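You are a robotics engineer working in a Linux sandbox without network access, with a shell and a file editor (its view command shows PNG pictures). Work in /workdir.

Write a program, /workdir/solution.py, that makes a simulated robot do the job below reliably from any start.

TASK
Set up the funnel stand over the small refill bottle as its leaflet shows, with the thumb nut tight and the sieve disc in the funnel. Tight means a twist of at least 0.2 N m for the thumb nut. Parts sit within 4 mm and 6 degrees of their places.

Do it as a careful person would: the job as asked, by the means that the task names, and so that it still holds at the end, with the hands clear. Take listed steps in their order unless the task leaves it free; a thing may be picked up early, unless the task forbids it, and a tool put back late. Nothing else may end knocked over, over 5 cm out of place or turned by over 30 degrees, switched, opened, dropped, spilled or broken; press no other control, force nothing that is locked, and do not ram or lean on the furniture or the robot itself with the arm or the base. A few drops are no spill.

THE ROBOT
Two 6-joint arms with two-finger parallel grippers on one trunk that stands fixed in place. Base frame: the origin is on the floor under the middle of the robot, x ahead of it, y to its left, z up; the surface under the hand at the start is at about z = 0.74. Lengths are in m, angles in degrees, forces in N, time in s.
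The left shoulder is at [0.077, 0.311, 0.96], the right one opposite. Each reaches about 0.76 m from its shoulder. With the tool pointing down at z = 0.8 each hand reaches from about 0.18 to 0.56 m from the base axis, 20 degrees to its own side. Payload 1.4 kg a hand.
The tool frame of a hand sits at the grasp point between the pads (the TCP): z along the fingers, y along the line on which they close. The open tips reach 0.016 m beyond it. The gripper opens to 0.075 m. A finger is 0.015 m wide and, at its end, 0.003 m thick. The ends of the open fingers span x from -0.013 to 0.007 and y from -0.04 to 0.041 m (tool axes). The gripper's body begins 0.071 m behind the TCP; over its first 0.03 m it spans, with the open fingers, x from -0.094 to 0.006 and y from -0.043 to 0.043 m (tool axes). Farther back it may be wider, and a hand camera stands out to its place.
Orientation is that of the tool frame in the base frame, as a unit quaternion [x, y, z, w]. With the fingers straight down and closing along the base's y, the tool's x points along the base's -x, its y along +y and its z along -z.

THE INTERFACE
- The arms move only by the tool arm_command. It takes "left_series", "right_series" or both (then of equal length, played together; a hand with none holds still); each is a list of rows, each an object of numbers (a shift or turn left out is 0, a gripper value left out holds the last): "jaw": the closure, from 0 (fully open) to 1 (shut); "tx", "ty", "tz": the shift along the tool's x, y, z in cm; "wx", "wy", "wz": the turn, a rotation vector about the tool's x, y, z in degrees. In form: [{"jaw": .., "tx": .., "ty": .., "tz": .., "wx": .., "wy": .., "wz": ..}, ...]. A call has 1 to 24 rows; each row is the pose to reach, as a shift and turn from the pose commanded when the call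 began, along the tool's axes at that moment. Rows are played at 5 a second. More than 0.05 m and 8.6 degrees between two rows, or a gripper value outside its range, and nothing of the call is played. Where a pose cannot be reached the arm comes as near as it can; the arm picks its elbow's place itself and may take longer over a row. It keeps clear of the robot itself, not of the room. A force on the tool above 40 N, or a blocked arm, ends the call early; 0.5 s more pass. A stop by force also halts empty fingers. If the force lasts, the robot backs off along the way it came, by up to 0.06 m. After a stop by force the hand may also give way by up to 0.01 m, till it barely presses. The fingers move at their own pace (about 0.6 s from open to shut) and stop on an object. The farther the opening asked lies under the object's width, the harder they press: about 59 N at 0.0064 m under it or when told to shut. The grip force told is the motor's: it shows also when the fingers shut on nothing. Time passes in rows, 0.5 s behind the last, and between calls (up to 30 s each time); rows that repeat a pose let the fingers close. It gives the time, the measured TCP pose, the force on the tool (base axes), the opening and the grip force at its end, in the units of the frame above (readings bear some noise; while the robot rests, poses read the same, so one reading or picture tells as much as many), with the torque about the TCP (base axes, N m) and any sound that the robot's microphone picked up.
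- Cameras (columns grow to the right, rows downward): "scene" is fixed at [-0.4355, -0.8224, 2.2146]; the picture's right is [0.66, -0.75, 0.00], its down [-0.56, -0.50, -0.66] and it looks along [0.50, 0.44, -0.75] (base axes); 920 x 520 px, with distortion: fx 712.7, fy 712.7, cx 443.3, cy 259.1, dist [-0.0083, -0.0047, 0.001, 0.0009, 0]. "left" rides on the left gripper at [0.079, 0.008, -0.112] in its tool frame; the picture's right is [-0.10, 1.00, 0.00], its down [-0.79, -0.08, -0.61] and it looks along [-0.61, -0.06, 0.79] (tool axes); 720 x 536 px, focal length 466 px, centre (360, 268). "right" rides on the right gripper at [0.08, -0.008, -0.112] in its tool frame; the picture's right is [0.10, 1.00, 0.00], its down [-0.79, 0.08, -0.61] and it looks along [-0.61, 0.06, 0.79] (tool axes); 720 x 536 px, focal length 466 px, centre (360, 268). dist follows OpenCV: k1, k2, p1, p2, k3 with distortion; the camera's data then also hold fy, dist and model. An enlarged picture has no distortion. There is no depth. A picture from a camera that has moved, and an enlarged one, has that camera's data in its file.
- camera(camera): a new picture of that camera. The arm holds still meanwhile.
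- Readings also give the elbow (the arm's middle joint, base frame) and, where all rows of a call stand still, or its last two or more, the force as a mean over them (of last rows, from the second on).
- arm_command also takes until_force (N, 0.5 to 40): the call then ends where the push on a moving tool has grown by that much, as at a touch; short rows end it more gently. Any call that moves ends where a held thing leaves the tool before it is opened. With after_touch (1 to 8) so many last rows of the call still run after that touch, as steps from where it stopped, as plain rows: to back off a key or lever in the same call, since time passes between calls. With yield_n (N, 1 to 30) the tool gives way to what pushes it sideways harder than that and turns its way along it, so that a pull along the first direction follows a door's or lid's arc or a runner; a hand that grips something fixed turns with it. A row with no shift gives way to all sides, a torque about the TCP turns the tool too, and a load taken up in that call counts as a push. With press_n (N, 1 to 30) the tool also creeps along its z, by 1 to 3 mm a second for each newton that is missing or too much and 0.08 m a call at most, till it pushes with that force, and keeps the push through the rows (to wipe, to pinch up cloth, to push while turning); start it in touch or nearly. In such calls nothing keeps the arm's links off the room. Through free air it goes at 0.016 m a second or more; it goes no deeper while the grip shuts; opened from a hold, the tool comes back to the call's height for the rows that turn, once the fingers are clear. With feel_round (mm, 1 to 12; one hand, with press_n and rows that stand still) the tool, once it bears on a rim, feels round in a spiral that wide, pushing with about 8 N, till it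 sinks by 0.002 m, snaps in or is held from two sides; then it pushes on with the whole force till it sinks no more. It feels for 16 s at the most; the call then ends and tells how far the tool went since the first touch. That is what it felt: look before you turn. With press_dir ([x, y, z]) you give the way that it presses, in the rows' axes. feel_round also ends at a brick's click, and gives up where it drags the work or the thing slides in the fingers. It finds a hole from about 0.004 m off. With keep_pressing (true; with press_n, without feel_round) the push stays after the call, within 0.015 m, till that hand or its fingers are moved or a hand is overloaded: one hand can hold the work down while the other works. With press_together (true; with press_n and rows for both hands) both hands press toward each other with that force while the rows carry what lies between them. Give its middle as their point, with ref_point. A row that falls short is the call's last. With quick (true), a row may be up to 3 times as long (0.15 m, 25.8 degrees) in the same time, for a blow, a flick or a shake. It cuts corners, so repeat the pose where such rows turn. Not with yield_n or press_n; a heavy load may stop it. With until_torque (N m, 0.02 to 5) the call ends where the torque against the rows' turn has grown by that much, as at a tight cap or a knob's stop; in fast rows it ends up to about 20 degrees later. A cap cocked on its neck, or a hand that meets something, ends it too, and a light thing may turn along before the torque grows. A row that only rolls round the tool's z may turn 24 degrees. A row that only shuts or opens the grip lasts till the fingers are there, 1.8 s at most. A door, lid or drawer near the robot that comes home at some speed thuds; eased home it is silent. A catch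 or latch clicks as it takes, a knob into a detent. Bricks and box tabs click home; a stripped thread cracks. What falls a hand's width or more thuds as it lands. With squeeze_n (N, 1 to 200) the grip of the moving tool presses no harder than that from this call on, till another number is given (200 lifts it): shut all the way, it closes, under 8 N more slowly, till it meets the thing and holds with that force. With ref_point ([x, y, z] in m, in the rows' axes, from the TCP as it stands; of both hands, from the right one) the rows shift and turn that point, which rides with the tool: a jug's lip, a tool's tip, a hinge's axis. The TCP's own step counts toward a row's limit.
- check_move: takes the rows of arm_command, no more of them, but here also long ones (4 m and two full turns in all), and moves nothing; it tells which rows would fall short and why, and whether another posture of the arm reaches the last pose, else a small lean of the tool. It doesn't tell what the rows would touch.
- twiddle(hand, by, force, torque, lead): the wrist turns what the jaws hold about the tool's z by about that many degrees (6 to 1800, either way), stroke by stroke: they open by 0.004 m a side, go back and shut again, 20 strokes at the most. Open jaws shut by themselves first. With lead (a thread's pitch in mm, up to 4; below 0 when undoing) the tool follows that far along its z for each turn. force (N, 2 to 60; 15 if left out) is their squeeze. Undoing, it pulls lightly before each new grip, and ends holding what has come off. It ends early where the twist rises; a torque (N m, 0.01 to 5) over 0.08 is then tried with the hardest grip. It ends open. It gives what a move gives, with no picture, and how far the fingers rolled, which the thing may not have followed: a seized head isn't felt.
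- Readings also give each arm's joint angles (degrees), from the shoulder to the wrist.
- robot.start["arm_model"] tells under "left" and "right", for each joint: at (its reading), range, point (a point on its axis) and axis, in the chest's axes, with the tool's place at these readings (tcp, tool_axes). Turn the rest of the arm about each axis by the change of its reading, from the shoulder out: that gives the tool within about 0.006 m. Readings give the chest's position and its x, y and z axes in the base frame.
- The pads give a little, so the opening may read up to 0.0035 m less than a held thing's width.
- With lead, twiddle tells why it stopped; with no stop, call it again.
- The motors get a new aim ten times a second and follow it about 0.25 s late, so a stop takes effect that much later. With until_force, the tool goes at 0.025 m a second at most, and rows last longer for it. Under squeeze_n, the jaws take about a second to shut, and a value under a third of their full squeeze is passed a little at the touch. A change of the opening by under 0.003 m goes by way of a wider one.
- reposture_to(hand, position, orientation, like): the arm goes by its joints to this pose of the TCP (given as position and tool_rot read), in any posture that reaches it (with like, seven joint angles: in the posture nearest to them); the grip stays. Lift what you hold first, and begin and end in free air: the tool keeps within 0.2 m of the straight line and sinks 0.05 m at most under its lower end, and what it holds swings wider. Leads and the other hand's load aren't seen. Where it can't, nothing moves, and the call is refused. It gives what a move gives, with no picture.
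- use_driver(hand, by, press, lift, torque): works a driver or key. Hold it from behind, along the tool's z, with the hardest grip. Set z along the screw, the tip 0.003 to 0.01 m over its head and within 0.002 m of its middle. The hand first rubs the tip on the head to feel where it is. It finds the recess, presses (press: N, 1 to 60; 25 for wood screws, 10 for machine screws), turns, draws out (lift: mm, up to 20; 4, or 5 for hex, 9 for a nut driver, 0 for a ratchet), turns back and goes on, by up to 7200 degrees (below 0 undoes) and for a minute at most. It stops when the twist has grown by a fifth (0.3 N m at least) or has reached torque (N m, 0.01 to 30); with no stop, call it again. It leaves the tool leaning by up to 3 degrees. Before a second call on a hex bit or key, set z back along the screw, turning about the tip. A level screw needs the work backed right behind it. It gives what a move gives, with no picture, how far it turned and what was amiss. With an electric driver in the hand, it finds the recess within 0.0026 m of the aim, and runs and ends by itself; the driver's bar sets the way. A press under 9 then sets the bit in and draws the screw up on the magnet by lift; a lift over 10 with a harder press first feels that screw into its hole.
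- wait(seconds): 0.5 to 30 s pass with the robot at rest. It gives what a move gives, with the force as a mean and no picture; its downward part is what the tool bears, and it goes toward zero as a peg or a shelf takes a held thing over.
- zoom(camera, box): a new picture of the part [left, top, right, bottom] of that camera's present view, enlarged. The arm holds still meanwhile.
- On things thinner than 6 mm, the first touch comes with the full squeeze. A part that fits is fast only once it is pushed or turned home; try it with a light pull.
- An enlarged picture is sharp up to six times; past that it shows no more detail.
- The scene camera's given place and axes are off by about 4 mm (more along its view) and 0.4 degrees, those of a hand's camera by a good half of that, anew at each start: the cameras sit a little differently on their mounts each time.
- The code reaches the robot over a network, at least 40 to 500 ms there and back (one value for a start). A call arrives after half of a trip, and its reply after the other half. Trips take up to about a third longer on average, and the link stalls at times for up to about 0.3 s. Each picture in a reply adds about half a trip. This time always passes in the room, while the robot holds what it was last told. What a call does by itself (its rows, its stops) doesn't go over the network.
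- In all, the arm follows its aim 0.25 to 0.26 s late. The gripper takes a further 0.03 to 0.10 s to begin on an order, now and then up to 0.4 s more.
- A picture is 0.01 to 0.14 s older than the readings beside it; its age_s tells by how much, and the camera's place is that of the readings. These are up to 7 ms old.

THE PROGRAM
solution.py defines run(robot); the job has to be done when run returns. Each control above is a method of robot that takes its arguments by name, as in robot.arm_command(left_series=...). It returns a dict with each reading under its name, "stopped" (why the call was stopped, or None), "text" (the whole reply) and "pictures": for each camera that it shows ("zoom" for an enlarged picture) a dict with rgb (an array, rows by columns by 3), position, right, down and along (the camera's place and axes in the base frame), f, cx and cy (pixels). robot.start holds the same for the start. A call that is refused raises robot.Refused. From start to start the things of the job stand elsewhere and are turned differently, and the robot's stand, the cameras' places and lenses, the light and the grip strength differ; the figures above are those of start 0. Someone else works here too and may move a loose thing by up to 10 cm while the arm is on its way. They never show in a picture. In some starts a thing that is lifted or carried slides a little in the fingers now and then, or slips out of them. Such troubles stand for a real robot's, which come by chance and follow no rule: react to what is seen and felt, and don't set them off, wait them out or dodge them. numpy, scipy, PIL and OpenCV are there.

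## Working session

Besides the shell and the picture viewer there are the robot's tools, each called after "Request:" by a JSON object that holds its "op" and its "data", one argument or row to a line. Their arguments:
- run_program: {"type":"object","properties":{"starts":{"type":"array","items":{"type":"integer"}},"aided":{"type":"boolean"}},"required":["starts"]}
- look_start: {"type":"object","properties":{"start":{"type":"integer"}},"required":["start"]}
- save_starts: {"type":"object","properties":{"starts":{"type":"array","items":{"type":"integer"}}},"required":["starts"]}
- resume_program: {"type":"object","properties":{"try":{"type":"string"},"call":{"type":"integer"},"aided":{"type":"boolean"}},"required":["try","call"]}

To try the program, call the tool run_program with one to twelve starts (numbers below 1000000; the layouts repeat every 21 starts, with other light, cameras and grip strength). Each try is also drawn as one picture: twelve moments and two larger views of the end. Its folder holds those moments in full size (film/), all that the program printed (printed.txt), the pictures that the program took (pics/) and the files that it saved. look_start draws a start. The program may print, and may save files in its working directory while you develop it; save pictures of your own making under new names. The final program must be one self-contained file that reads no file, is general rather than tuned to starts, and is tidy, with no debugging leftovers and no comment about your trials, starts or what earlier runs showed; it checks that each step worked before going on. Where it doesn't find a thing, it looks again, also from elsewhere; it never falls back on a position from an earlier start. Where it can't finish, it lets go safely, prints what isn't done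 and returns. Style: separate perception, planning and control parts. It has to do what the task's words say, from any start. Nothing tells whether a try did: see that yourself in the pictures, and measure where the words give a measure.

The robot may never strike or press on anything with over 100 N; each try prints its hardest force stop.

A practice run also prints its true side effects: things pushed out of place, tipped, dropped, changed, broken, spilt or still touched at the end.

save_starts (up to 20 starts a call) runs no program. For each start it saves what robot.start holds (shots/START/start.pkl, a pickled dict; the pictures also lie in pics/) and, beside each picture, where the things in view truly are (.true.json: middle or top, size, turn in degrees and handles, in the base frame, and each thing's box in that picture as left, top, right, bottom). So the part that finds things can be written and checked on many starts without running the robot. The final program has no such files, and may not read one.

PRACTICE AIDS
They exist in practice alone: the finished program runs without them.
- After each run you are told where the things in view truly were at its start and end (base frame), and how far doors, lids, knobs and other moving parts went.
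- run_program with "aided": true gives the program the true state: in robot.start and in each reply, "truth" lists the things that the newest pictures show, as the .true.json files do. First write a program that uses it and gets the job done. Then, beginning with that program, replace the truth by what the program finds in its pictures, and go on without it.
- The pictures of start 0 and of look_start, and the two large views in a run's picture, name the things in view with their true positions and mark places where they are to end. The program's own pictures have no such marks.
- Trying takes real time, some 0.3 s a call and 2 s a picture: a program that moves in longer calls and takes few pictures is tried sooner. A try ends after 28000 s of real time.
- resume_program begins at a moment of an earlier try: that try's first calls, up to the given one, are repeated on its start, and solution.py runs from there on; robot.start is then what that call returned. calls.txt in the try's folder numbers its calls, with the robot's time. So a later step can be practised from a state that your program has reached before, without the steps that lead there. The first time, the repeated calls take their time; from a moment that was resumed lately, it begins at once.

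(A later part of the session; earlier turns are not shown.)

```bash
cd /workdir && ls && ls dev dev/src && wc -l dev/src/* dev/dbg.py solution.py && cat dev/build.sh && cat dev/dbg.py
```

```text
__pycache__
dev
layouts.json
pics
runs
shots
solution.py
start0
tmp
dev:
aid.py
build.sh
conf.py
data.py
dbg.py
ed.py
eng.py
exp006.py
exp007.py
exp012.py
exp014.py
exp015.py
exp016.py
exp017.py
exp018.py
exp019.py
exp020.py
exp021.py
exp022.py
exp023.py
exp024.py
exp025.py
exp026.py
lg.sh
lib0.py
off.py
old_cell.py
shapes0.py
show.py
sol.py
src
truthlib.py
vis.py

dev/src:
10_geometry.py
20_parts.py
30_vision.py
32_finding.py
35_rig.py
40_workplace.py
50_planning.py
52_looks.py
55_transfers.py
60_control.py
65_contact.py
70_handling.py
80_job.py
   246 dev/src/10_geometry.py
   288 dev/src/20_parts.py
   210 dev/src/30_vision.py
   121 dev/src/32_finding.py
   118 dev/src/35_rig.py
   216 dev/src/40_workplace.py
   136 dev/src/50_planning.py
    84 dev/src/52_looks.py
   175 dev/src/55_transfers.py
   123 dev/src/60_control.py
   123 dev/src/65_contact.py
   299 dev/src/70_handling.py
    81 dev/src/80_job.py
   134 dev/dbg.py
  2354 solution.py
  4708 total
#!/bin/bash
# usage: dev/build.sh [extra files...]  -> solution.py and dev/sol.py
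cd /workdir; cat dev/src/*.py > dev/sol.py; cat dev/sol.py "$@" > solution.py; python3 -m py_compile solution.py


# ---------------------------------------------------------------- development only
import pickle,time,json,os,traceback,builtins
np.set_printoptions(precision=1,suppress=True,linewidth=220)
U=np.array([1e3,1e3,1e3,1/DEG,1/DEG,1/DEG]);G={}
def log(*a):
    with open('log.txt','a') as f: builtins.print(f"[{G['r'].n} {G['r'].t:.0f}s]",*a,file=f)
def print(*a):
    log('PRINT',*a);builtins.print(f"[{G['r'].n}]",*a)
T0,CAP=time.time(),1900
class Capped(BaseException): pass
class Spy:
    def __init__(s,robot): s.r=robot;s.start=robot.start;s.Refused=robot.Refused;s.n=0;s.t=0;s.last=robot.start;s.truth={};s.seen={}
    def __getattr__(s,k):
        def f(**kw):
            if time.time()-T0>CAP or s.n>900: raise Capped()
            r=getattr(s.r,k)(**kw);s.n+=1;s.last=r;s.t=r.get('time',s.t)
            for t in r.get('truth',[]):
                key=t['name'].split()[-1];old=s.truth.get(key);s.truth[key]=t;s.seen[key]=s.n
                held=[a.load.part.name.split()[-1] for a in G['h'].arms.values() if a.load] if 'h' in G else []
                if old and key not in held and key not in G.get('busy',()) and norm(np.subtract(old['centre'],t['centre']))>.003: log('   MOVED',key,old['centre'],'->',t['centre'],'tilt',t['tilt'],'yaw',old['yaw'],t['yaw'])
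            if k=='arm_command':
                sd='left' if 'left_series' in kw else 'right';rows=kw[sd+'_series']
                with open('raw.txt','a') as f: builtins.print(s.n,sd,len(rows),{a:round(b,2) for a,b in rows[-1].items()},{a:b for a,b in kw.items() if 'series' not in a},r[sd+'_position'],r[sd+'_joint angles'],r[sd+'_ft_force'],r[sd+'_wrist_torque'],[l for l in r['text'].split('\n') if not l.startswith(('left_','right_','chest','time'))],file=f)
            odd=[l for l in r['text'].split('\n') if l.strip() and not l.startswith(('left_','right_','chest','time')) and 'allow a turn' not in l]
            if odd and k in('arm_command','wait'): log('   TEXT',[o[:150] for o in odd])
            return r
        return f
    def tr(s,p):
        n=p.name.split()[-1];t=s.truth.get(n);return f"T{'' if s.seen.get(n,0)>s.n-4 else '(old)'}:{t['centre']} y{t['yaw']} t{t['tilt']}" if t else ''
NPIC=[0]
def draw(view,items,tag='',screens=()):
    im=np.ascontiguousarray(view.rgb[:,:,::-1])
    for (sh,T),col in zip(items,[(0,255,0),(255,0,255),(255,255,0),(0,255,255)]*5):
        for p in Outline(sh,T,view,[s for s in list(screens)+items if s[0] is not sh]).pixels: cv2.circle(im,(int(p[0]*8),int(p[1]*8)),7,col,-1,cv2.LINE_AA,3)
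    NPIC[0]+=1;cv2.putText(im,f'{NPIC[0]} {tag}',(3,18),0,0.6,(0,0,255),2);cv2.imwrite(f'd{NPIC[0]:03d}.jpg',im);return f'd{NPIC[0]}'
FITS=[];_fit=fit
def fit(shape,guess,views,*a,**k):
    f=_fit(shape,guess,views,*a,**k);FITS.append((shape,views[0],f));del FITS[:-40];return f
def wrap(owner,name,before=None,after=None):
    old=owner[name] if isinstance(owner,dict) else getattr(owner,name)
    def new(*a,**k):
        st=before(*a,**k) if before else None;r=old(*a,**k)
        if after: after(st,r,*a,**k)
        return r
    owner.__setitem__(name,new) if isinstance(owner,dict) else setattr(owner,name,new)
def sf(f): return f'{f.score:.2f}/{f.share:.2f}'
def rel(p,T,ref):
    e=gap(p.nearest(T,ref),ref);R=ref[:3,:3];return np.r_[R.T@e[:3],R.T@e[3:]]*U
def a_exam(old,r,w,p,v):
    T=w.loose.get(p);fs=[f for sh,_,f in FITS[-2:]];G['busy']=G.get('busy',())
    log(' examine',p.name,*map(sf,fs),'NONE' if T is None else ('at',(T[:3,3]*1e3).round().tolist(),'tilt',round(angle_between(T[:3,2],Z)/DEG),'d',(gap(p.nearest(T,old),old)*U).round(1).tolist()),G['r'].tr(p),draw(v,[(p.shape,fs[0].frame if T is None else T)],'exam '+p.name,w.screens()))
wrap(Workplace,'examine',lambda w,p,v:w.loose.get(p),a_exam)
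def a_rev(old,r,w,v,*a):
    for p,T in old.items():
        if p not in w.loose: log('  review LOST',p.name,draw(v,[(p.shape,T)],'lost',w.screens()))
        elif not p.near(w.loose[p],T,8,6): log('  review moved',p.name,gap(p.nearest(w.loose[p],T),T)*U,G['r'].tr(p),draw(v,[(p.shape,w.loose[p])],'moved',w.screens()))
wrap(Workplace,'review',lambda w,*a:dict(w.loose),a_rev)
def b_load(w,a): FITS.clear();return a.load.frame
def a_load(old,v,w,a): (G.get('screw') and FITS[-1][2].score>.7) or log(' load',[sf(f) for _,_,f in FITS],gap(a.load.frame,old)*U,'w',round(a.width*1e3,1),draw(v,[(a.load.part.shape,a.held)],'load'))
wrap(Workplace,'check_load',b_load,a_load)
def a_gauge(_,r,w,p,exp,rec,views,*a):
    for (_,v,an),(_,_,f) in zip(FITS[::2],FITS[1::2]):
        home=w.things[rec];drift=rec.nearest(an.frame,home)@inv(home)
        log('    ',v.camera,sf(an),sf(f),rel(p,inv(drift)@f.frame,exp),draw(v,[(p.shape,f.frame),(rec.shape,an.frame)],v.camera+' '+p.name))
    log(' gauge',p.name,rel(p,r[0],exp),'sd %.1f'%(r[1]*1e3),G['r'].tr(p))
wrap(Workplace,'gauge',lambda *a:FITS.clear(),a_gauge)
def a_find(old,r,w,p,views,*a):
    if len(views)>5 and not os.path.exists('views.pkl'):
        with open('views.pkl','wb') as f: Pk(f).dump((w.rig,[{k:x for k,x in vars(v).items() if k not in('soft','screens')} for v in views],G['r'].truth))
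    if len(views)>1: log('  find',p.name,len(views),r and (w.loose[p][:3,3]*1e3).round(),r and round(angle_between(w.loose[p][:3,2],Z)/DEG),G['r'].tr(p))
wrap(Workplace,'find',None,a_find)
wrap(Workplace,'sight_base',None,lambda _,r,w,v:log('  base',v.camera,r,sf(FITS[-1][2]) if FITS else ''))
def b_take(h,p,t):
    G['part']=p.name.split()[-1];log('TAKE',p.name,t.side,p.grips.index(t.grip),'lean',round(np.arcsin(-(t.start@t.hold)[2,0])/DEG),'cost %.1f'%t.cost,'->',t.berth.seat.receiver.name if t.berth.seat.receiver else (t.berth.frame[:3,3].round(2),round(angle_between(t.berth.frame[:3,2],Z)/DEG)))
wrap(Handling,'move',b_take)
def a_carry(_,r,a,frames,**k):
    if 'berth' in G and a.load: log('     carry',len(frames),rel(a.load.part,a.held,G['berth'].frame),'M %.2f'%a.torque[2],'w %.1f'%(a.width*1e3),r or '')
wrap(Arm,'carry',None,a_carry)
wrap(globals(),'descend',None,lambda _,r,a,f,hs:log('     descended',rel(a.load.part,a.held,shifted(f,hs[-1]*MM*Z)),'lead',a.lead*U))
wrap(Handling,'insert',lambda h,a,b:G.update(berth=b),lambda _,r,*a:log(' insert',r))
wrap(Screwing,'drive',lambda s:G.update(screw=1) or log(' screw',round(s.first/DEG),round(s.last/DEG)),lambda _,r,*a:G.pop('screw') and log(' screwed',r))
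def a_stroke(nm):
    def f(a0,r,s):
        t=G['r'].truth
        log('     ',nm,r,round((a0-s.angle)/DEG),'axis',(s.axis[:3,3]*1e3).round(1),'hand',rel(NUT,s.arm.tool@inv(s.taken),s.axis)[:3],'grip',((s.taken[:3,3]-s.hold[:3,3])*1e3).round(1),'M %.2f'%s.arm.torque[2],'w %.1f'%(s.arm.width*1e3),*(['N',t['nut']['centre'][2],t['nut']['yaw'],'A',t['arm']['yaw'],t['arm']['tilt'],'P',t['post']['yaw']] if 'nut' in t else []))
    return f
for nm in('run_down','tighten'): wrap(Screwing,nm,lambda s:s.angle,a_stroke(nm))
wrap(Handling,'ring_pose',None,lambda _,r,h:log(' ring',gap(r,h.place.things[RING_ARM])*U,G['r'].tr(RING_ARM),G['r'].tr(POST)))
wrap(Handling,'align_ring',lambda h:G.update(part='arm'))
wrap(globals(),'twist',lambda a,p,an:a.tool,lambda t,r,a,p,an:log(' twist',round(an/DEG,1),gap(a.tool,t)*U,'M',a.torque[2],G['r'].tr(RING_ARM),G['r'].tr(POST),G['r'].tr(NUT)))
wrap(Workplace,'audit',lambda w,v:(FITS.clear(),list(w.mounted))[1],lambda m,r,w,v:log(' audit',len(v),[p.name for p in r],[p.name for p in m if p not in w.mounted],[sf(f) for _,_,f in FITS][:21]))
wrap(globals(),'agreeing',None,lambda _,r,p,g,pr,s:len(r)<len(s) and log('     dropped',[i for i,x in enumerate(s) if not any(x is y for y in r)],'of',len(s)))
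JOINTS=[]
wrap(Arm,'send',lambda a,c,*x,**k:[a.reading,a.command,*c],lambda c,r,a,*x,**k:JOINTS.append((G['r'].n,a.side,bool(a.load),r,np.array(c),a.reading)))
def b_attempt(job,step):
    def traced():
        try: step()
        except Setback: raise
        except Exception: print(traceback.format_exc()[-600:]);raise
    return traced
_attempt=Job.attempt;Job.attempt=lambda job,step:_attempt(job,b_attempt(job,step))
def b_grip(a,w,*x):
    if w==0 and not a.load: G['pre']=a.tool;G['busy']=[G['part'],'arm' if G['part']=='nut' else '']
def a_grip(_,r,a,w,*x):
    if w==0 and not a.load and not G.get('screw'): log(' grip w %.1f'%(a.width*1e3),'miss',G.get('miss'),'shift',gap(a.tool,G['pre'])*U)
wrap(Arm,'grip',b_grip,a_grip)
wrap(Arm,'settle',None,lambda _,r,a,goal,*x:G.update(miss=(goal[:3,:3].T@-a.miss(goal)[:3]*1e3).round(1)))
PARTS={p.name:p for p in THINGS}
class Pk(pickle.Pickler):
    def persistent_id(s,o):
        if isinstance(o,Part): return 'P'+o.name
        if isinstance(o,Spy): return 'R'
        if isinstance(o,type) and globals().get(o.__name__) is o and o.__module__==Part.__module__: return 'C'+o.__name__
def save(job):
    cams=job.place.cameras;job.place.cameras=None
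    with open(f"job{G['r'].n}.pkl",'wb') as f: Pk(f).dump((job.handling,{k:v for k,v in vars(job).items() if k not in('handling','place','arms')}))
    job.place.cameras=cams
def load(robot,path):
    class Un(pickle.Unpickler):
        def persistent_load(s,k): return robot if k=='R' else PARTS[k[1:]] if k[0]=='P' else globals()[k[1:]]
    return Un(open(path,'rb')).load()
def b_move(job):
    G['h']=job.handling;G['busy']=();log('MOVE cpu %.0f'%time.process_time());save(job)
wrap(Job,'move',b_move)
_run=run
def run(robot):
    G['r']=Spy(robot)
    try: _run(G['r'])
    except Capped: print('CAPPED')
    except Exception: print(traceback.format_exc()[-700:])
    pickle.dump(JOINTS,open('joints.pkl','wb'));log('cwd',os.getcwd())
    builtins.print('calls',G['r'].n,'time %.0f'%G['r'].t,'cpu %.0f'%time.process_time())
```

```bash
cd /workdir && cat dev/src/10_geometry.py dev/src/20_parts.py
```

```text
"""Set up the funnel stand over the refill bottle, in the order of its leaflet.

Perception fits the known shapes of the kit to the cameras' pictures. Planning chooses hands, holds,
routes and places to look from. Control moves the soft arms and seats the parts with a light touch.
The job at the end ties these together; it looks before each grasp and after each release.
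"""
import itertools
from dataclasses import dataclass, replace

import cv2
import numpy as np
from numpy.linalg import inv, norm
from scipy.spatial.transform import Rotation

MM = 1e-3
DEG = np.pi / 180
TABLE = 0.74
X, Y, Z = np.eye(3)


class Setback(Exception):
    """A step did not work out. It may be tried again."""


# ======================================================================================
# Geometry: poses are 4 x 4 matrices, small changes of pose are (shift, rotation vector)
# ======================================================================================

def turn(vector):
    vector = np.asarray(vector, float)
    return Rotation.from_rotvec(vector.reshape(-1, 3)).as_matrix().reshape(vector.shape + (3,))


def turn_vector(rotation):
    return Rotation.from_matrix(rotation).as_rotvec()


def pose(place=(0, 0, 0), rotation=np.eye(3)):
    place = np.asarray(place, float)
    frame = np.zeros(np.broadcast_shapes(place.shape[:-1], rotation.shape[:-2]) + (4, 4))
    frame[..., :3, :3], frame[..., :3, 3], frame[..., 3, 3] = rotation, place, 1
    return frame


def spin(angle):
    return pose(rotation=turn(np.multiply.outer(angle, Z)))


def shifted(frame, shift):
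    return pose(shift) @ frame


def nudged(frame, change):
    return pose(frame[:3, 3] + change[..., :3], turn(change[..., 3:]) @ frame[:3, :3])


def gap(frame, origin):
    """The change that takes origin to frame."""
    return np.r_[frame[:3, 3] - origin[:3, 3], turn_vector(frame[:3, :3] @ origin[:3, :3].T)]


def carry(frame, points):
    """Points given in a frame (or in each of many), expressed outside it."""
    points = np.asarray(points, float)
    moved = np.atleast_2d(points) @ np.swapaxes(frame[..., :3, :3], -1, -2) + frame[..., None, :3, 3]
    return moved[..., 0, :] if points.ndim == 1 else moved


def unit(vectors):
    return vectors / (norm(vectors, axis=-1, keepdims=True) + 1e-15)


def dot(a, b):
    return (a * b).sum(-1)


def angle_between(a, b):
    return np.arccos(np.clip(dot(unit(a), unit(b)), -1, 1))


def both(rotation):
    """A rotation that acts on both halves of a change of pose."""
    return np.kron(np.eye(2), rotation)


def belief(shifts_mm, turns_deg, axes=np.eye(3)):
    """The information matrix of a pose that is known this well along and about the axes."""
    spread = np.r_[np.ones(3) * shifts_mm * MM, np.ones(3) * turns_deg * DEG]
    return both(axes) @ np.diag(spread ** -2) @ both(axes).T


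def loosened(information, floor):
    """Information after an error that is known as well as floor has been added."""
    return information - information @ np.linalg.solve(information + floor, information)


def seen_at(information, lever):
    """Information about a pose, for a point of the same body from which lever leads to its origin."""
    transport = np.eye(6)
    transport[:3, 3:] = np.cross(np.eye(3), lever).T
    return transport.T @ information @ transport


def pivoted(frame, point, vector):
    return pose(point, turn(vector)) @ pose(-point) @ frame


def tool_turn(yaw, lean):
    """Tool axes with level closing line, the fingers leaning from straight down toward yaw."""
    return turn(np.multiply.outer(yaw, Z)) @ turn(np.multiply.outer(-lean, Y)) @ np.diag([-1., 1, -1])


def along(start, end):
    """A pose at start whose z leads to end."""
    return pose(start, turn(unit(np.cross(Z, end - start) + 1e-9 * X) * angle_between(Z, end - start)))


def straight(start, end, step=0.02, step_angle=5 * DEG):
    """Evenly spaced poses after start, up to end."""
    change = gap(end, start)
    count = int(max(1, np.ceil(norm(change[:3]) / step), np.ceil(norm(change[3:]) / step_angle)))
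    return nudged(start, np.outer(np.arange(1, count + 1) / count, change))


# ======================================================================================
# Shapes: surfaces whose edges can be looked for in pictures (sizes in mm)
# ======================================================================================

def turned(profile, x=0, sides=40):
    """A round surface. Rows: radius, height, rounding, how plainly that edge shows."""
    angles = np.arange(sides) * 2 * np.pi / sides
    circle = np.c_[np.cos(angles), np.sin(angles)] / np.cos(np.pi / sides)
    rings = [np.c_[circle * r + (x, 0), np.full(sides, z)] for r, z, *_ in profile]
    return np.array(rings) * MM, [row[2:] for row in profile], (0, 0)


def squared(profile, x=0, rounding=0, y=0):
    """A four-sided surface. Rows: half length, half width, height, rounding, plainness."""
    corners = np.array([[1, 1], [-1, 1], [-1, -1], [1, -1]])
    rings = [np.c_[corners * (a, b) + (x, y), np.full(4, z)] for a, b, z, *_ in profile]
    return np.array(rings) * MM, [row[3:] for row in profile], (rounding, 1)


def block(half_x, half_y, bottom, top, x=0, rounding=0, foot=1, y=0):
    return squared([(0, 0, bottom, 0, 0), (half_x, half_y, bottom, rounding, foot),
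                    (half_x, half_y, top, rounding, 1), (0, 0, top, 0, 0)], x, rounding, y)


def spread_along(starts, ends, step):
    """Points spread over line segments, as the segment's number and the share of its length."""
    counts = np.maximum(1, np.round(norm(ends - starts, axis=1) / step)).astype(int)
    rank = np.arange(counts.sum()) - np.repeat(np.cumsum(counts) - counts, counts)
    return np.repeat(np.arange(len(counts)), counts), (rank + 0.5) / np.repeat(counts, counts)


class Shape:
    """A solid. An edge with a plainness below zero counts only against the background."""

    def __init__(self, *surfaces):
        faces, edges = [], []
        for rings, ring_marks, side_marks in surfaces:
            following = np.roll(rings, -1, 1)
            quads = np.stack([rings[:-1], following[:-1], following[1:], rings[1:]], 2)
            normals = unit(np.cross(quads[:, :, 2] - quads[:, :, 0], quads[:, :, 3] - quads[:, :, 1]))
            faces.append(quads.reshape(-1, 4, 3))
            ones = np.ones((rings.shape[1], 1))
            for i in range(len(rings) - 1):
                if i:
                    edges.append(np.hstack([rings[i], following[i], normals[i - 1], normals[i], ones * ring_marks[i]]))
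                if rings[i, 0, 2] != rings[i + 1, 0, 2]:
                    edges.append(np.hstack([rings[i], rings[i + 1], normals[i], np.roll(normals[i], 1, 0),
                                            ones * side_marks]))
        self.faces, self.edges = np.concatenate(faces), np.vstack(edges)
        corners = self.faces.reshape(-1, 3)
        self.middle = (corners.min(0) + corners.max(0)) / 2
        self.radius = norm(corners - self.middle, axis=1).max()

    def facing(self, eye):
        """The faces that are turned toward eye, as seen from there, and their normals."""
        faces = self.faces - eye
        normals = np.cross(faces[:, 2] - faces[:, 0], faces[:, 3] - faces[:, 1])
        front = dot(normals, faces[:, 0]) < 0
        return faces[front], normals[front]

    def contour(self, eye, step):
        """Points on the edges that show from eye, with their directions and weights."""
        sight = eye - (self.edges[:, :3] + self.edges[:, 3:6]) / 2
        first, second = dot(self.edges[:, 6:9], sight), dot(self.edges[:, 9:12], sight)
        outer = first * second < 0
        shown = outer | ((self.edges[:, 13] > 0) & (first > 0) & (second > 0))
        edges, outer = self.edges[shown], outer[shown]
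        which, share = spread_along(edges[:, :3], edges[:, 3:6], step)
        start, end, side_a, side_b, marks = np.split(edges[which], [3, 6, 9, 12], 1)
        outer, rounding, plainness = outer[which], marks[:, :1] * MM, marks[:, 1]
        sharp, along = start + (end - start) * share[:, None], unit(end - start)
        outward, grazing = unit(side_a + side_b), unit(np.cross(along, eye - sharp))
        outward[outer] = (grazing * np.sign(dot(grazing, outward))[:, None])[outer]
        points = sharp + rounding * (outward - (side_a + side_b) / (1 + dot(side_a, side_b))[:, None])
        weights = np.where(outer, np.where(plainness < 0, -plainness, np.maximum(plainness, 0.7)), 0.7 * plainness)
        seen = ~self.hides(eye, sharp)
        return points[seen], along[seen], weights[seen]

    def hides(self, eye, points):
        rays = points - eye
        hidden = norm(np.cross(unit(rays), self.middle - eye), axis=1) < self.radius
        if hidden.any():
            rays, (faces, normals) = rays[hidden], self.facing(eye)
            behind = (rays - 0.3 * MM * unit(rays)) @ normals.T < dot(normals, faces[:, 0])
            for i in range(4):
                behind &= rays @ np.cross(faces[:, i], faces[:, (i + 1) % 4]).T <= 0
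            hidden[hidden] = behind.any(1)
        return hidden


class Lines:
    """Edges that show from any side, such as print."""

    def __init__(self, *lines):
        self.starts = np.vstack([line[:-1] for line in lines]) * MM
        self.ends = np.vstack([line[1:] for line in lines]) * MM
        self.middle = self.starts.mean(0)

    def contour(self, eye, step):
        which, share = spread_along(self.starts, self.ends, step)
        span = (self.ends - self.starts)[which]
        return self.starts[which] + span * share[:, None], unit(span), np.ones(len(which))


class Obstacle:
    """A rough solid of rounded prisms: x, bottom, top, half length, half width, corner radius."""

    def __init__(self, bulk, frame=pose(), padding=0.0):
        self.bulk, self.back, self.padding = np.array(bulk, float) * MM, inv(frame), padding

    def distance(self, points):
        x, y, z = np.moveaxis(points @ self.back[:3, :3].T + self.back[:3, 3], -1, 0)
        nearest = np.inf
        for middle, bottom, top, half_x, half_y, corner in self.bulk:
            flat = beyond(abs(x - middle) - half_x + corner, abs(y) - half_y + corner) - corner
            nearest = np.minimum(nearest, beyond(flat, np.maximum(bottom - z, z - top)))
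        return nearest - self.padding


def beyond(a, b):
    """Signed distance from a corner, given those from its two sides."""
    return np.sqrt(np.maximum(a, 0) ** 2 + np.maximum(b, 0) ** 2) + np.minimum(np.maximum(a, b), 0)


# ======================================================================================
# The kit (sizes in mm, each part's frame at the middle of its foot)
# ======================================================================================

@dataclass(frozen=True)
class Grip:
    """A place where the pads can take a part."""
    point: tuple            # between the pads, in the part's frame
    width: float
    opening: float
    depth: float = 11       # how far that point lies beyond the TCP
    yaws: tuple = (0,)      # directions across the closing line, degrees
    cost: float = 0

    def fits(self, opening):
        """Whether shut fingers that read this opening, in metres, hold it."""
        return -5 < opening / MM - self.width < 2


@dataclass(eq=False)
class Part:
    name: str
    shape: Shape
    bulk: list              # rounded prisms: x, bottom, top, half length, half width, corner radius
    colour: tuple           # ranges of red to green, blue to green and brightness: logarithms, the table is 0
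    patch: Shape = None     # what has that colour, if not all of it
    order: int = 1          # it looks alike after a turn by 360 / order degrees; 0 if it is round
    rests: tuple = ((0, 0),)    # ways to lie on the table: tilt about y in degrees, height of its frame
    layovers: tuple = ((0, 0),)     # ways to put it down there
    grips: tuple = ()
    squeeze: float = 200

    @property
    def girth(self):
        return max(half_x for _, _, _, half_x, _, _ in self.bulk) * MM

    def twins(self, count=24):
        count = self.order or count
        return spin(np.arange(count) * 2 * np.pi / count)

    def nearest(self, frame, like):
        """The pose that looks like frame and is turned most as like is."""
        between = frame[:3, :3].T @ like[:3, :3]
        angle = np.arctan2(between[1, 0] - between[0, 1], between[0, 0] + between[1, 1])
        if self.order:
            angle = np.round(angle * self.order / 2 / np.pi) * 2 * np.pi / self.order
        return frame @ spin(angle)

    def near(self, frame, like, distance_mm, angle_deg):
        change = gap(self.nearest(frame, like), like)
        return norm(change[:3]) < distance_mm * MM and norm(change[3:]) < angle_deg * DEG

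    def lying(self, rest, step):
        """Its distinct poses in one way of resting, in turns of step, with its coloured middle over the origin."""
        tilt, height = rest
        frame = pose([0, 0, TABLE + height * MM], turn(tilt * DEG * Y))
        frame[:2, 3] -= carry(frame, (self.patch or self.shape).middle)[:2]
        period = 2 * np.pi if tilt % 180 else 2 * np.pi / self.order if self.order else step
        return spin(np.arange(0, period - step / 2, step)) @ frame


def drum(radius, bottom, top, x=0):
    return x, bottom, top, radius, radius, radius


def brick(half_x, half_y, bottom, top, x=0):
    return x, bottom, top, half_x, half_y, 0


BLUE = (-0.6, -0.09), (0.18, 0.7), (-2.5, -0.3)
PALE = (-0.12, -0.005), (0.045, 0.22), (-0.9, 0.5)

BASE = Part(
    "base",
    Shape(block(95, 55, 1.5, 18, rounding=3, foot=-0.3),
          turned([(33.2, 17, 0, 0), (33.2, 18, 0, 0.3), (33.2, 22, 0, 1), (29.8, 22, 0, 1), (29.8, 18, 0, 0.3),
                  (29.8, 17, 0, 0)], 35),
          squared([(13.2, 13.2, 17, 0, 0), (13.2, 13.2, 18, 0, 0.3), (13.2, 13.2, 68, 0.3, 1), (8.3, 8.3, 68, 0, 1),
                   (8.3, 8.3, 18, 0, 0), (0, 0, 18, 0, 0)], -60, 0.3)),
    [brick(95, 55, 0, 18), drum(33.2, 18, 22, 35), brick(13.2, 13.2, 18, 68, -60)], BLUE)

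PLAN_VIEW = block(34.5, 60, -1, 0.2, 50, y=-102)
LEAFLET = Part(
    "leaflet", Shape(block(150.5, 210.5, -2, 0, 154.5, foot=0), PLAN_VIEW),
    [brick(153, 212, -60, 0, 153)], BLUE, Shape(PLAN_VIEW), rests=((-61.3, 0),))

HOLDER = Part(
    "holder",
    Shape(block(85, 40, 0, 14, rounding=2, foot=-0.3),
          squared([(17, 17, 13, 0, 0), (17, 17, 14, 0, 0.5), (17, 17, 40, 0.5, 1), (9.3, 9.3, 40, 0, 0.5),
                   (9.3, 9.3, 14, 0, 0), (0, 0, 14, 0, 0)], 50, 0.5),
          turned([(30, 13, 0, 0), (30, 14, 0, 1), (30, 80, 0.5, 1), (25, 80, 0.5, 1), (25, 15, 0, 0),
                  (0, 15, 0, 0)], -40)),
    [brick(85, 40, 0, 14), brick(17, 17, 14, 40, 50), drum(30, 14, 80, -40)],
    ((0.09, 0.32), (-0.36, -0.06), (-2.5, -0.3)),
    Shape(block(47, 40, 7, 14, 38), block(38, 5, 7, 14, -47, y=35), block(38, 5, 7, 14, -47, y=-35)))

CUP = Part(
    "drip cup",
    Shape(turned([(0, 0, 0, 0), (29, 0, 1, -0.4), (29, 18, 0.4, 1), (25.8, 18, 0.4, 1), (25.8, 3, 0, 0.5),
                  (0, 3, 0, 0)])),
    [drum(29, 0, 18)], PALE,
    order=0, rests=((0, 0), (180, 18), (90, 29)), layovers=((0, 0), (90, 29)),
    grips=(Grip((0, 0, 14.5), 58, 75), Grip((0, 0, 5), 58, 75, cost=1)), squeeze=40)

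BOTTLE = Part(
    "bottle",
    Shape(turned([(0, 0, 0, 0), (25, 0, 4, -0.4), (25, 29.6, 0, 1.5), (25, 36, 0, 1.5), (25, 62.9, 0, 1.5),
                  (25, 69.3, 0, 1.5), (25, 85, 0, 0), (12.5, 105.5, 0, 0), (12.5, 125, 0.3, 0.6), (11.3, 125, 0, 0),
                  (11.3, 100, 0, 0), (0, 100, 0, 0)])),
    [drum(25, 0, 90), drum(20, 90, 102), drum(12.5, 102, 125)], ((-0.7, -0.1), (-0.5, 0.04), (-2, -0.3)),
    Shape(*(turned([(25, z, 0, 0), (25, z + 6.4, 0, 0)]) for z in (29.6, 62.9))),
    order=0, rests=((0, 0), (90, 25)),
    grips=(Grip((0, 0, 72), 50, 75, 4), Grip((0, 0, 116), 25, 55, 8, cost=0.6)), squeeze=40)

POST = Part(
    "post",
    Shape(block(8, 8, 0, 162, rounding=0.4), block(4.9, 4.9, 161, 173.5, rounding=1),
          turned([(3, 172, 0, 0), (3, 190, 1.5, 0), (0, 190, 0, 0)], sides=16)),
    [brick(8, 8, 0, 162), brick(5, 5, 162, 190)], ((-0.1, 0.09), (-0.07, 0.16), (-1, -0.12)),
    order=4, rests=((90, 8),), layovers=((90, 8),),
    grips=(Grip((0, 0, 120), 16, 46, 4), Grip((0, 0, 145), 16, 46, 4, cost=0.3), Grip((0, 0, 120), 16, 46, 13, cost=1)))

RING_ARM = Part(
    "ring arm",
    Shape(squared([(5.5, 5.5, 1, 0, 0), (5.5, 5.5, 0, 0, 0.5), (13, 13, 0, 0.5, -0.5), (13, 13, 12, 0.5, 1),
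                   (5.5, 5.5, 12, 0, 1), (5.5, 5.5, 1, 0, 0)], rounding=0.5),
          block(27, 7.8, 0, 12, 37, 0.5, -0.5),
          turned([(25.4, 1, 0, 0), (25.4, 0, 0, -0.7), (34, 0, 0.5, -0.5), (34, 12, 0.5, 1), (25.4, 12, 0.5, 1),
                  (25.4, 1, 0, 0)], 95)),
    [brick(13, 13, 0, 12), brick(27, 7.8, 0, 12, 37), drum(34, 0, 12, 95)], ((-0.12, 0.08), (-0.05, 0.24), (-3, -0.6)),
    grips=(Grip((44, 0, 10), 15.6, 40, yaws=(0, 180)), Grip((33, 0, 11), 15.6, 40, yaws=(0, 180), cost=0.4),
           Grip((95, 0, 11), 68, 75, yaws=(0, 25, 50, 130, 155, 180, 205, 230, 310, 335), cost=1)))

NUT = Part(
    "thumb nut",
    Shape(turned([(0, 0, 0, 0), (8, 0, 0, 0), (8, 4, 0, 0), (13.3, 4, 0, -0.7), (13.3, 14, 0, 1), (3.25, 14, 0, 1),
                  (3.25, 1, 0, 0), (0, 1, 0, 0)], sides=24)),
    [drum(13.3, 0, 14)], ((-0.06, 0.33), (-1.6, -0.38), (-2.5, 0.3)),
    order=0, rests=((0, 0), (180, 14), (90, 13.3)), layovers=((0, 0), (90, 13.3)),
    grips=(Grip((0, 0, 12), 26.6, 48), Grip((0, 0, 6), 26.6, 48, 13, cost=1)))

FUNNEL = Part(
    "funnel",
    Shape(turned([(0, 0, 0, 0), (4.9, 0, 0.5, -0.5), (6.4, 30, 0, 0), (24, 62.5, 0, 0), (29, 62.5, 0.5, -1),
                  (29, 79, 0.4, 1), (26.3, 79, 0.4, 1), (26.3, 64.5, 0, 0.3), (21.4, 64.5, 0, 0.6), (21.4, 62.5, 0, 0),
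                  (3, 32, 0, 0), (0, 32, 0, 0)])),
    [drum(6.4, 0, 33), drum(13, 33, 44), drum(21, 44, 58), drum(29, 58, 79)], ((0.34, 1.5), (-2, -0.08), (-2.5, 0)),
    order=0, rests=((0, 0), (180, 79), (69, 4.6)), layovers=((69, 4.6), (90, 29), (103, 46)),
    grips=(Grip((0, 0, 73), 58, 75), Grip((0, 0, 67), 58, 75, cost=1)), squeeze=40)

SIEVE = Part(
    "sieve disc",
    Shape(turned([(0, 0, 0, 0), (25, 0, 0.8, -0.4), (25, 3.8, 0.8, 1), (22.1, 3.8, 0, 1), (6, 3.8, 0, 0.3),
                  (6, 30, 2, 0), (0, 30, 0, 0)])),
    [drum(25, 0, 4), drum(6, 4, 30)], PALE,
    order=0, rests=((0, 0), (126, 22.5)), grips=(Grip((0, 0, 24), 12, 36),), squeeze=40)


@dataclass(frozen=True)
class Seat:
    """A part's place in or on another one."""
    receiver: Part
    x: float                # in the frame of the base or the holder
    z: float
    entry: float            # how far over its place the part comes into the receiver
    narrows: float          # from what height on it may touch
    limits: tuple = (5, 4)  # a part that is seen farther off than this (mm, degrees) is not home
    stroke: float = 0       # how many degrees it is turned there, either way
    spare: float = 20       # the gap that is kept over the receiver; a long part may slide down in the fingers


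# The leaflet's steps, in their order.
STAND_SEATS = {
    CUP: Seat(BASE, 35, 18, 4, 4, (3, 2.5)),
    BOTTLE: Seat(CUP, 35, 21, 15, 15, spare=30),
    POST: Seat(BASE, -60, 18, 50, 50, spare=42),
    RING_ARM: Seat(POST, -60, 180, 28, 28, (7.5, 10)),
    NUT: Seat(POST, -60, 192, 16, 16, (7, 5), 40),
    FUNNEL: Seat(RING_ARM, 35, 129.5, 62.5, 16.5),
    SIEVE: Seat(FUNNEL, 35, 194, 14.5, 14.5, (7, 6)),
}
HOLDER_SEATS = {POST: Seat(HOLDER, 50, 14, 26, 26), FUNNEL: Seat(HOLDER, -40, 17.5, 62.5, 12)}
THINGS = (BASE, LEAFLET, HOLDER, POST, BOTTLE, FUNNEL, RING_ARM, NUT, CUP, SIEVE)


@dataclass(eq=False)
class Berth:
    """A pose in which a part may be left: on a seat, or else on the table."""
    frame: np.ndarray
    seat: Seat = Seat(None, 0, 0, 0, 0)

    @property
    def hover(self):
        """The height from which the part is lowered, and to which it is lifted out."""
        return max(self.seat.entry + self.seat.spare, 30) * MM


# ======================================================================================
# The robot's build
# ======================================================================================

SIDES = {"left": 1, "right": -1}
OPEN = 0.075
UPPER_ARM, FOREARM, WRIST_LINK, ELBOW_KINK = 0.264, 0.2522, 0.074, 13.76 * DEG
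WRIST = np.array([-0.044, 0, -0.1663])
LOWEST_JOINTS = np.array([-145, -88, 20, -88, -88, -118]) * DEG
HIGHEST_JOINTS = np.array([145, 118, 175, 88, 88, 118]) * DEG
STIFFNESS = np.array([80, 80, 80, 10, 10, 10])      # N m per radian
FRICTION = np.array([0.12, 0.36, 0.28, 0.26, 0.16, 0.15]) * DEG     # how far a moving joint trails its aim


def other(side):
    return "right" if side == "left" else "left"


def shoulder(side):
    return np.array([0.06, 0.3 * SIDES[side], 0.96])


def joints_for(side, tool):
    """Joint angles for one or many tool poses; out of reach, the arm is stretched toward them."""
    wrist = carry(tool, WRIST) - shoulder(side)
    swing = np.arctan2(wrist[..., 1], wrist[..., 0])
    out, across, _ = np.moveaxis(turn(np.multiply.outer(swing, Z)), -1, 0)
    tool_x, tool_z = tool[..., :3, 0], tool[..., :3, 2]
    aside = np.clip(dot(tool_z, across), -1, 1)
    link = unit(tool_z - aside[..., None] * across)
    inward = np.cross(across, link)
    roll = np.arctan2(dot(np.cross(inward, tool_x), tool_z), dot(inward, tool_x))
    end = wrist - WRIST_LINK * link
    reach, rise = dot(end, out) - 0.02, end[..., 2]
    bend = np.arccos(np.clip((reach ** 2 + rise ** 2 - UPPER_ARM ** 2 - FOREARM ** 2) / (2 * UPPER_ARM * FOREARM), -1, 1))
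    lift = np.arctan2(reach, rise) - np.arctan2(FOREARM * np.sin(bend), UPPER_ARM + FOREARM * np.cos(bend))
    pitch = np.arctan2(dot(link, out), link[..., 2]) % (2 * np.pi) - lift - bend - ELBOW_KINK
    return np.stack([swing, lift, bend + ELBOW_KINK, pitch, np.arcsin(aside), roll], -1)


def chain(side, joints):
    """A point on each joint's axis, the axes and the tool's pose, for one or many postures."""
    _, lift, elbow, pitch, aside, roll = np.moveaxis(joints[..., None], -2, 0)
    out, across, up = np.moveaxis(turn(np.multiply.outer(joints[..., 0], Z)), -1, 0)
    upper, fore, link = (np.sin(a) * out + np.cos(a) * up for a in (lift, lift + elbow - ELBOW_KINK, lift + elbow + pitch))
    steps = [0 * out, 0.02 * out, UPPER_ARM * upper, FOREARM * fore, WRIST_LINK * link, 0 * out]
    points = shoulder(side) + np.cumsum(np.stack(steps, -2), -2)
    outward = np.cross(link, across)
    tool_z = np.cos(aside) * link + np.sin(aside) * across
    tool_x = -np.cos(roll) * outward - np.sin(roll) * np.cross(tool_z, outward)
    rotation = np.stack([tool_x, np.cross(tool_z, tool_x), tool_z], -1)
    axes = np.stack([up, across, across, across, outward, tool_z], -2)
    return points, axes, pose(points[..., 5, :] - rotation @ WRIST, rotation)


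def weight_torques(points, axes, tool):
    """About what the arm's own weight puts on each joint."""
    centres = (points[..., 1:5, :] + points[..., 2:, :]) / 2
    centres = np.concatenate([centres, carry(tool, [[-0.04, 0, -0.09]])], -2)
    borne = np.triu(np.ones((6, 5)), -1) * [1, 1, 0.4, 0.35, 0.6] * 9.81
    return dot(axes, np.cross(Z, borne @ centres - borne.sum(1)[:, None] * points))


def joint_margin(joints):
    return np.minimum(joints - LOWEST_JOINTS, HIGHEST_JOINTS - joints).min(-1)


def finger_edges(width):
    edge = np.array([[8.7, 18, -44.2], [8.5, 6.2, -15.6], [6.5, 2.6, 14], [6.5, 0, 14], [-5.1, 0, 14],
                     [-21.8, 0, -7.2], [-38.3, 0, -34.2]]) + Y * width / MM / 2
    return Lines(edge, edge * [1, -1, 1])


def limb_shape(start, end):
    """A link of the arm, and its pose."""
    length = norm(end - start) / MM
    return Shape(turned([(0, -35, 0, 0), (42, -35, 0, 0), (42, length + 35, 0, 0), (0, length + 35, 0, 0)], sides=6)), along(start, end)


def hand_shape(width):
    """The hand, a little too large, for telling what it hides."""
    surfaces = [block(52, 75, -105, -61, -44), block(34, 34, -205, -105, -44)]
    for sign in (1, -1):
        rings = np.array([[[8, -1, z], [8, thick, z], [back, thick, z], [back, -1, z]] if thick else [[0, 0, z]] * 4
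                          for thick, z, back in ((0, -66, 0), (25, -66, -62), (25, -55, -54), (8, -15, -29),
                                                 (3, 15, -7), (0, 15, 0))]) * MM + Y * width / 2
        surfaces.append((rings[:, ::sign] * [1, sign, 1], [(0, 0)] * 6, (0, 0)))
    return Shape(*surfaces)
```

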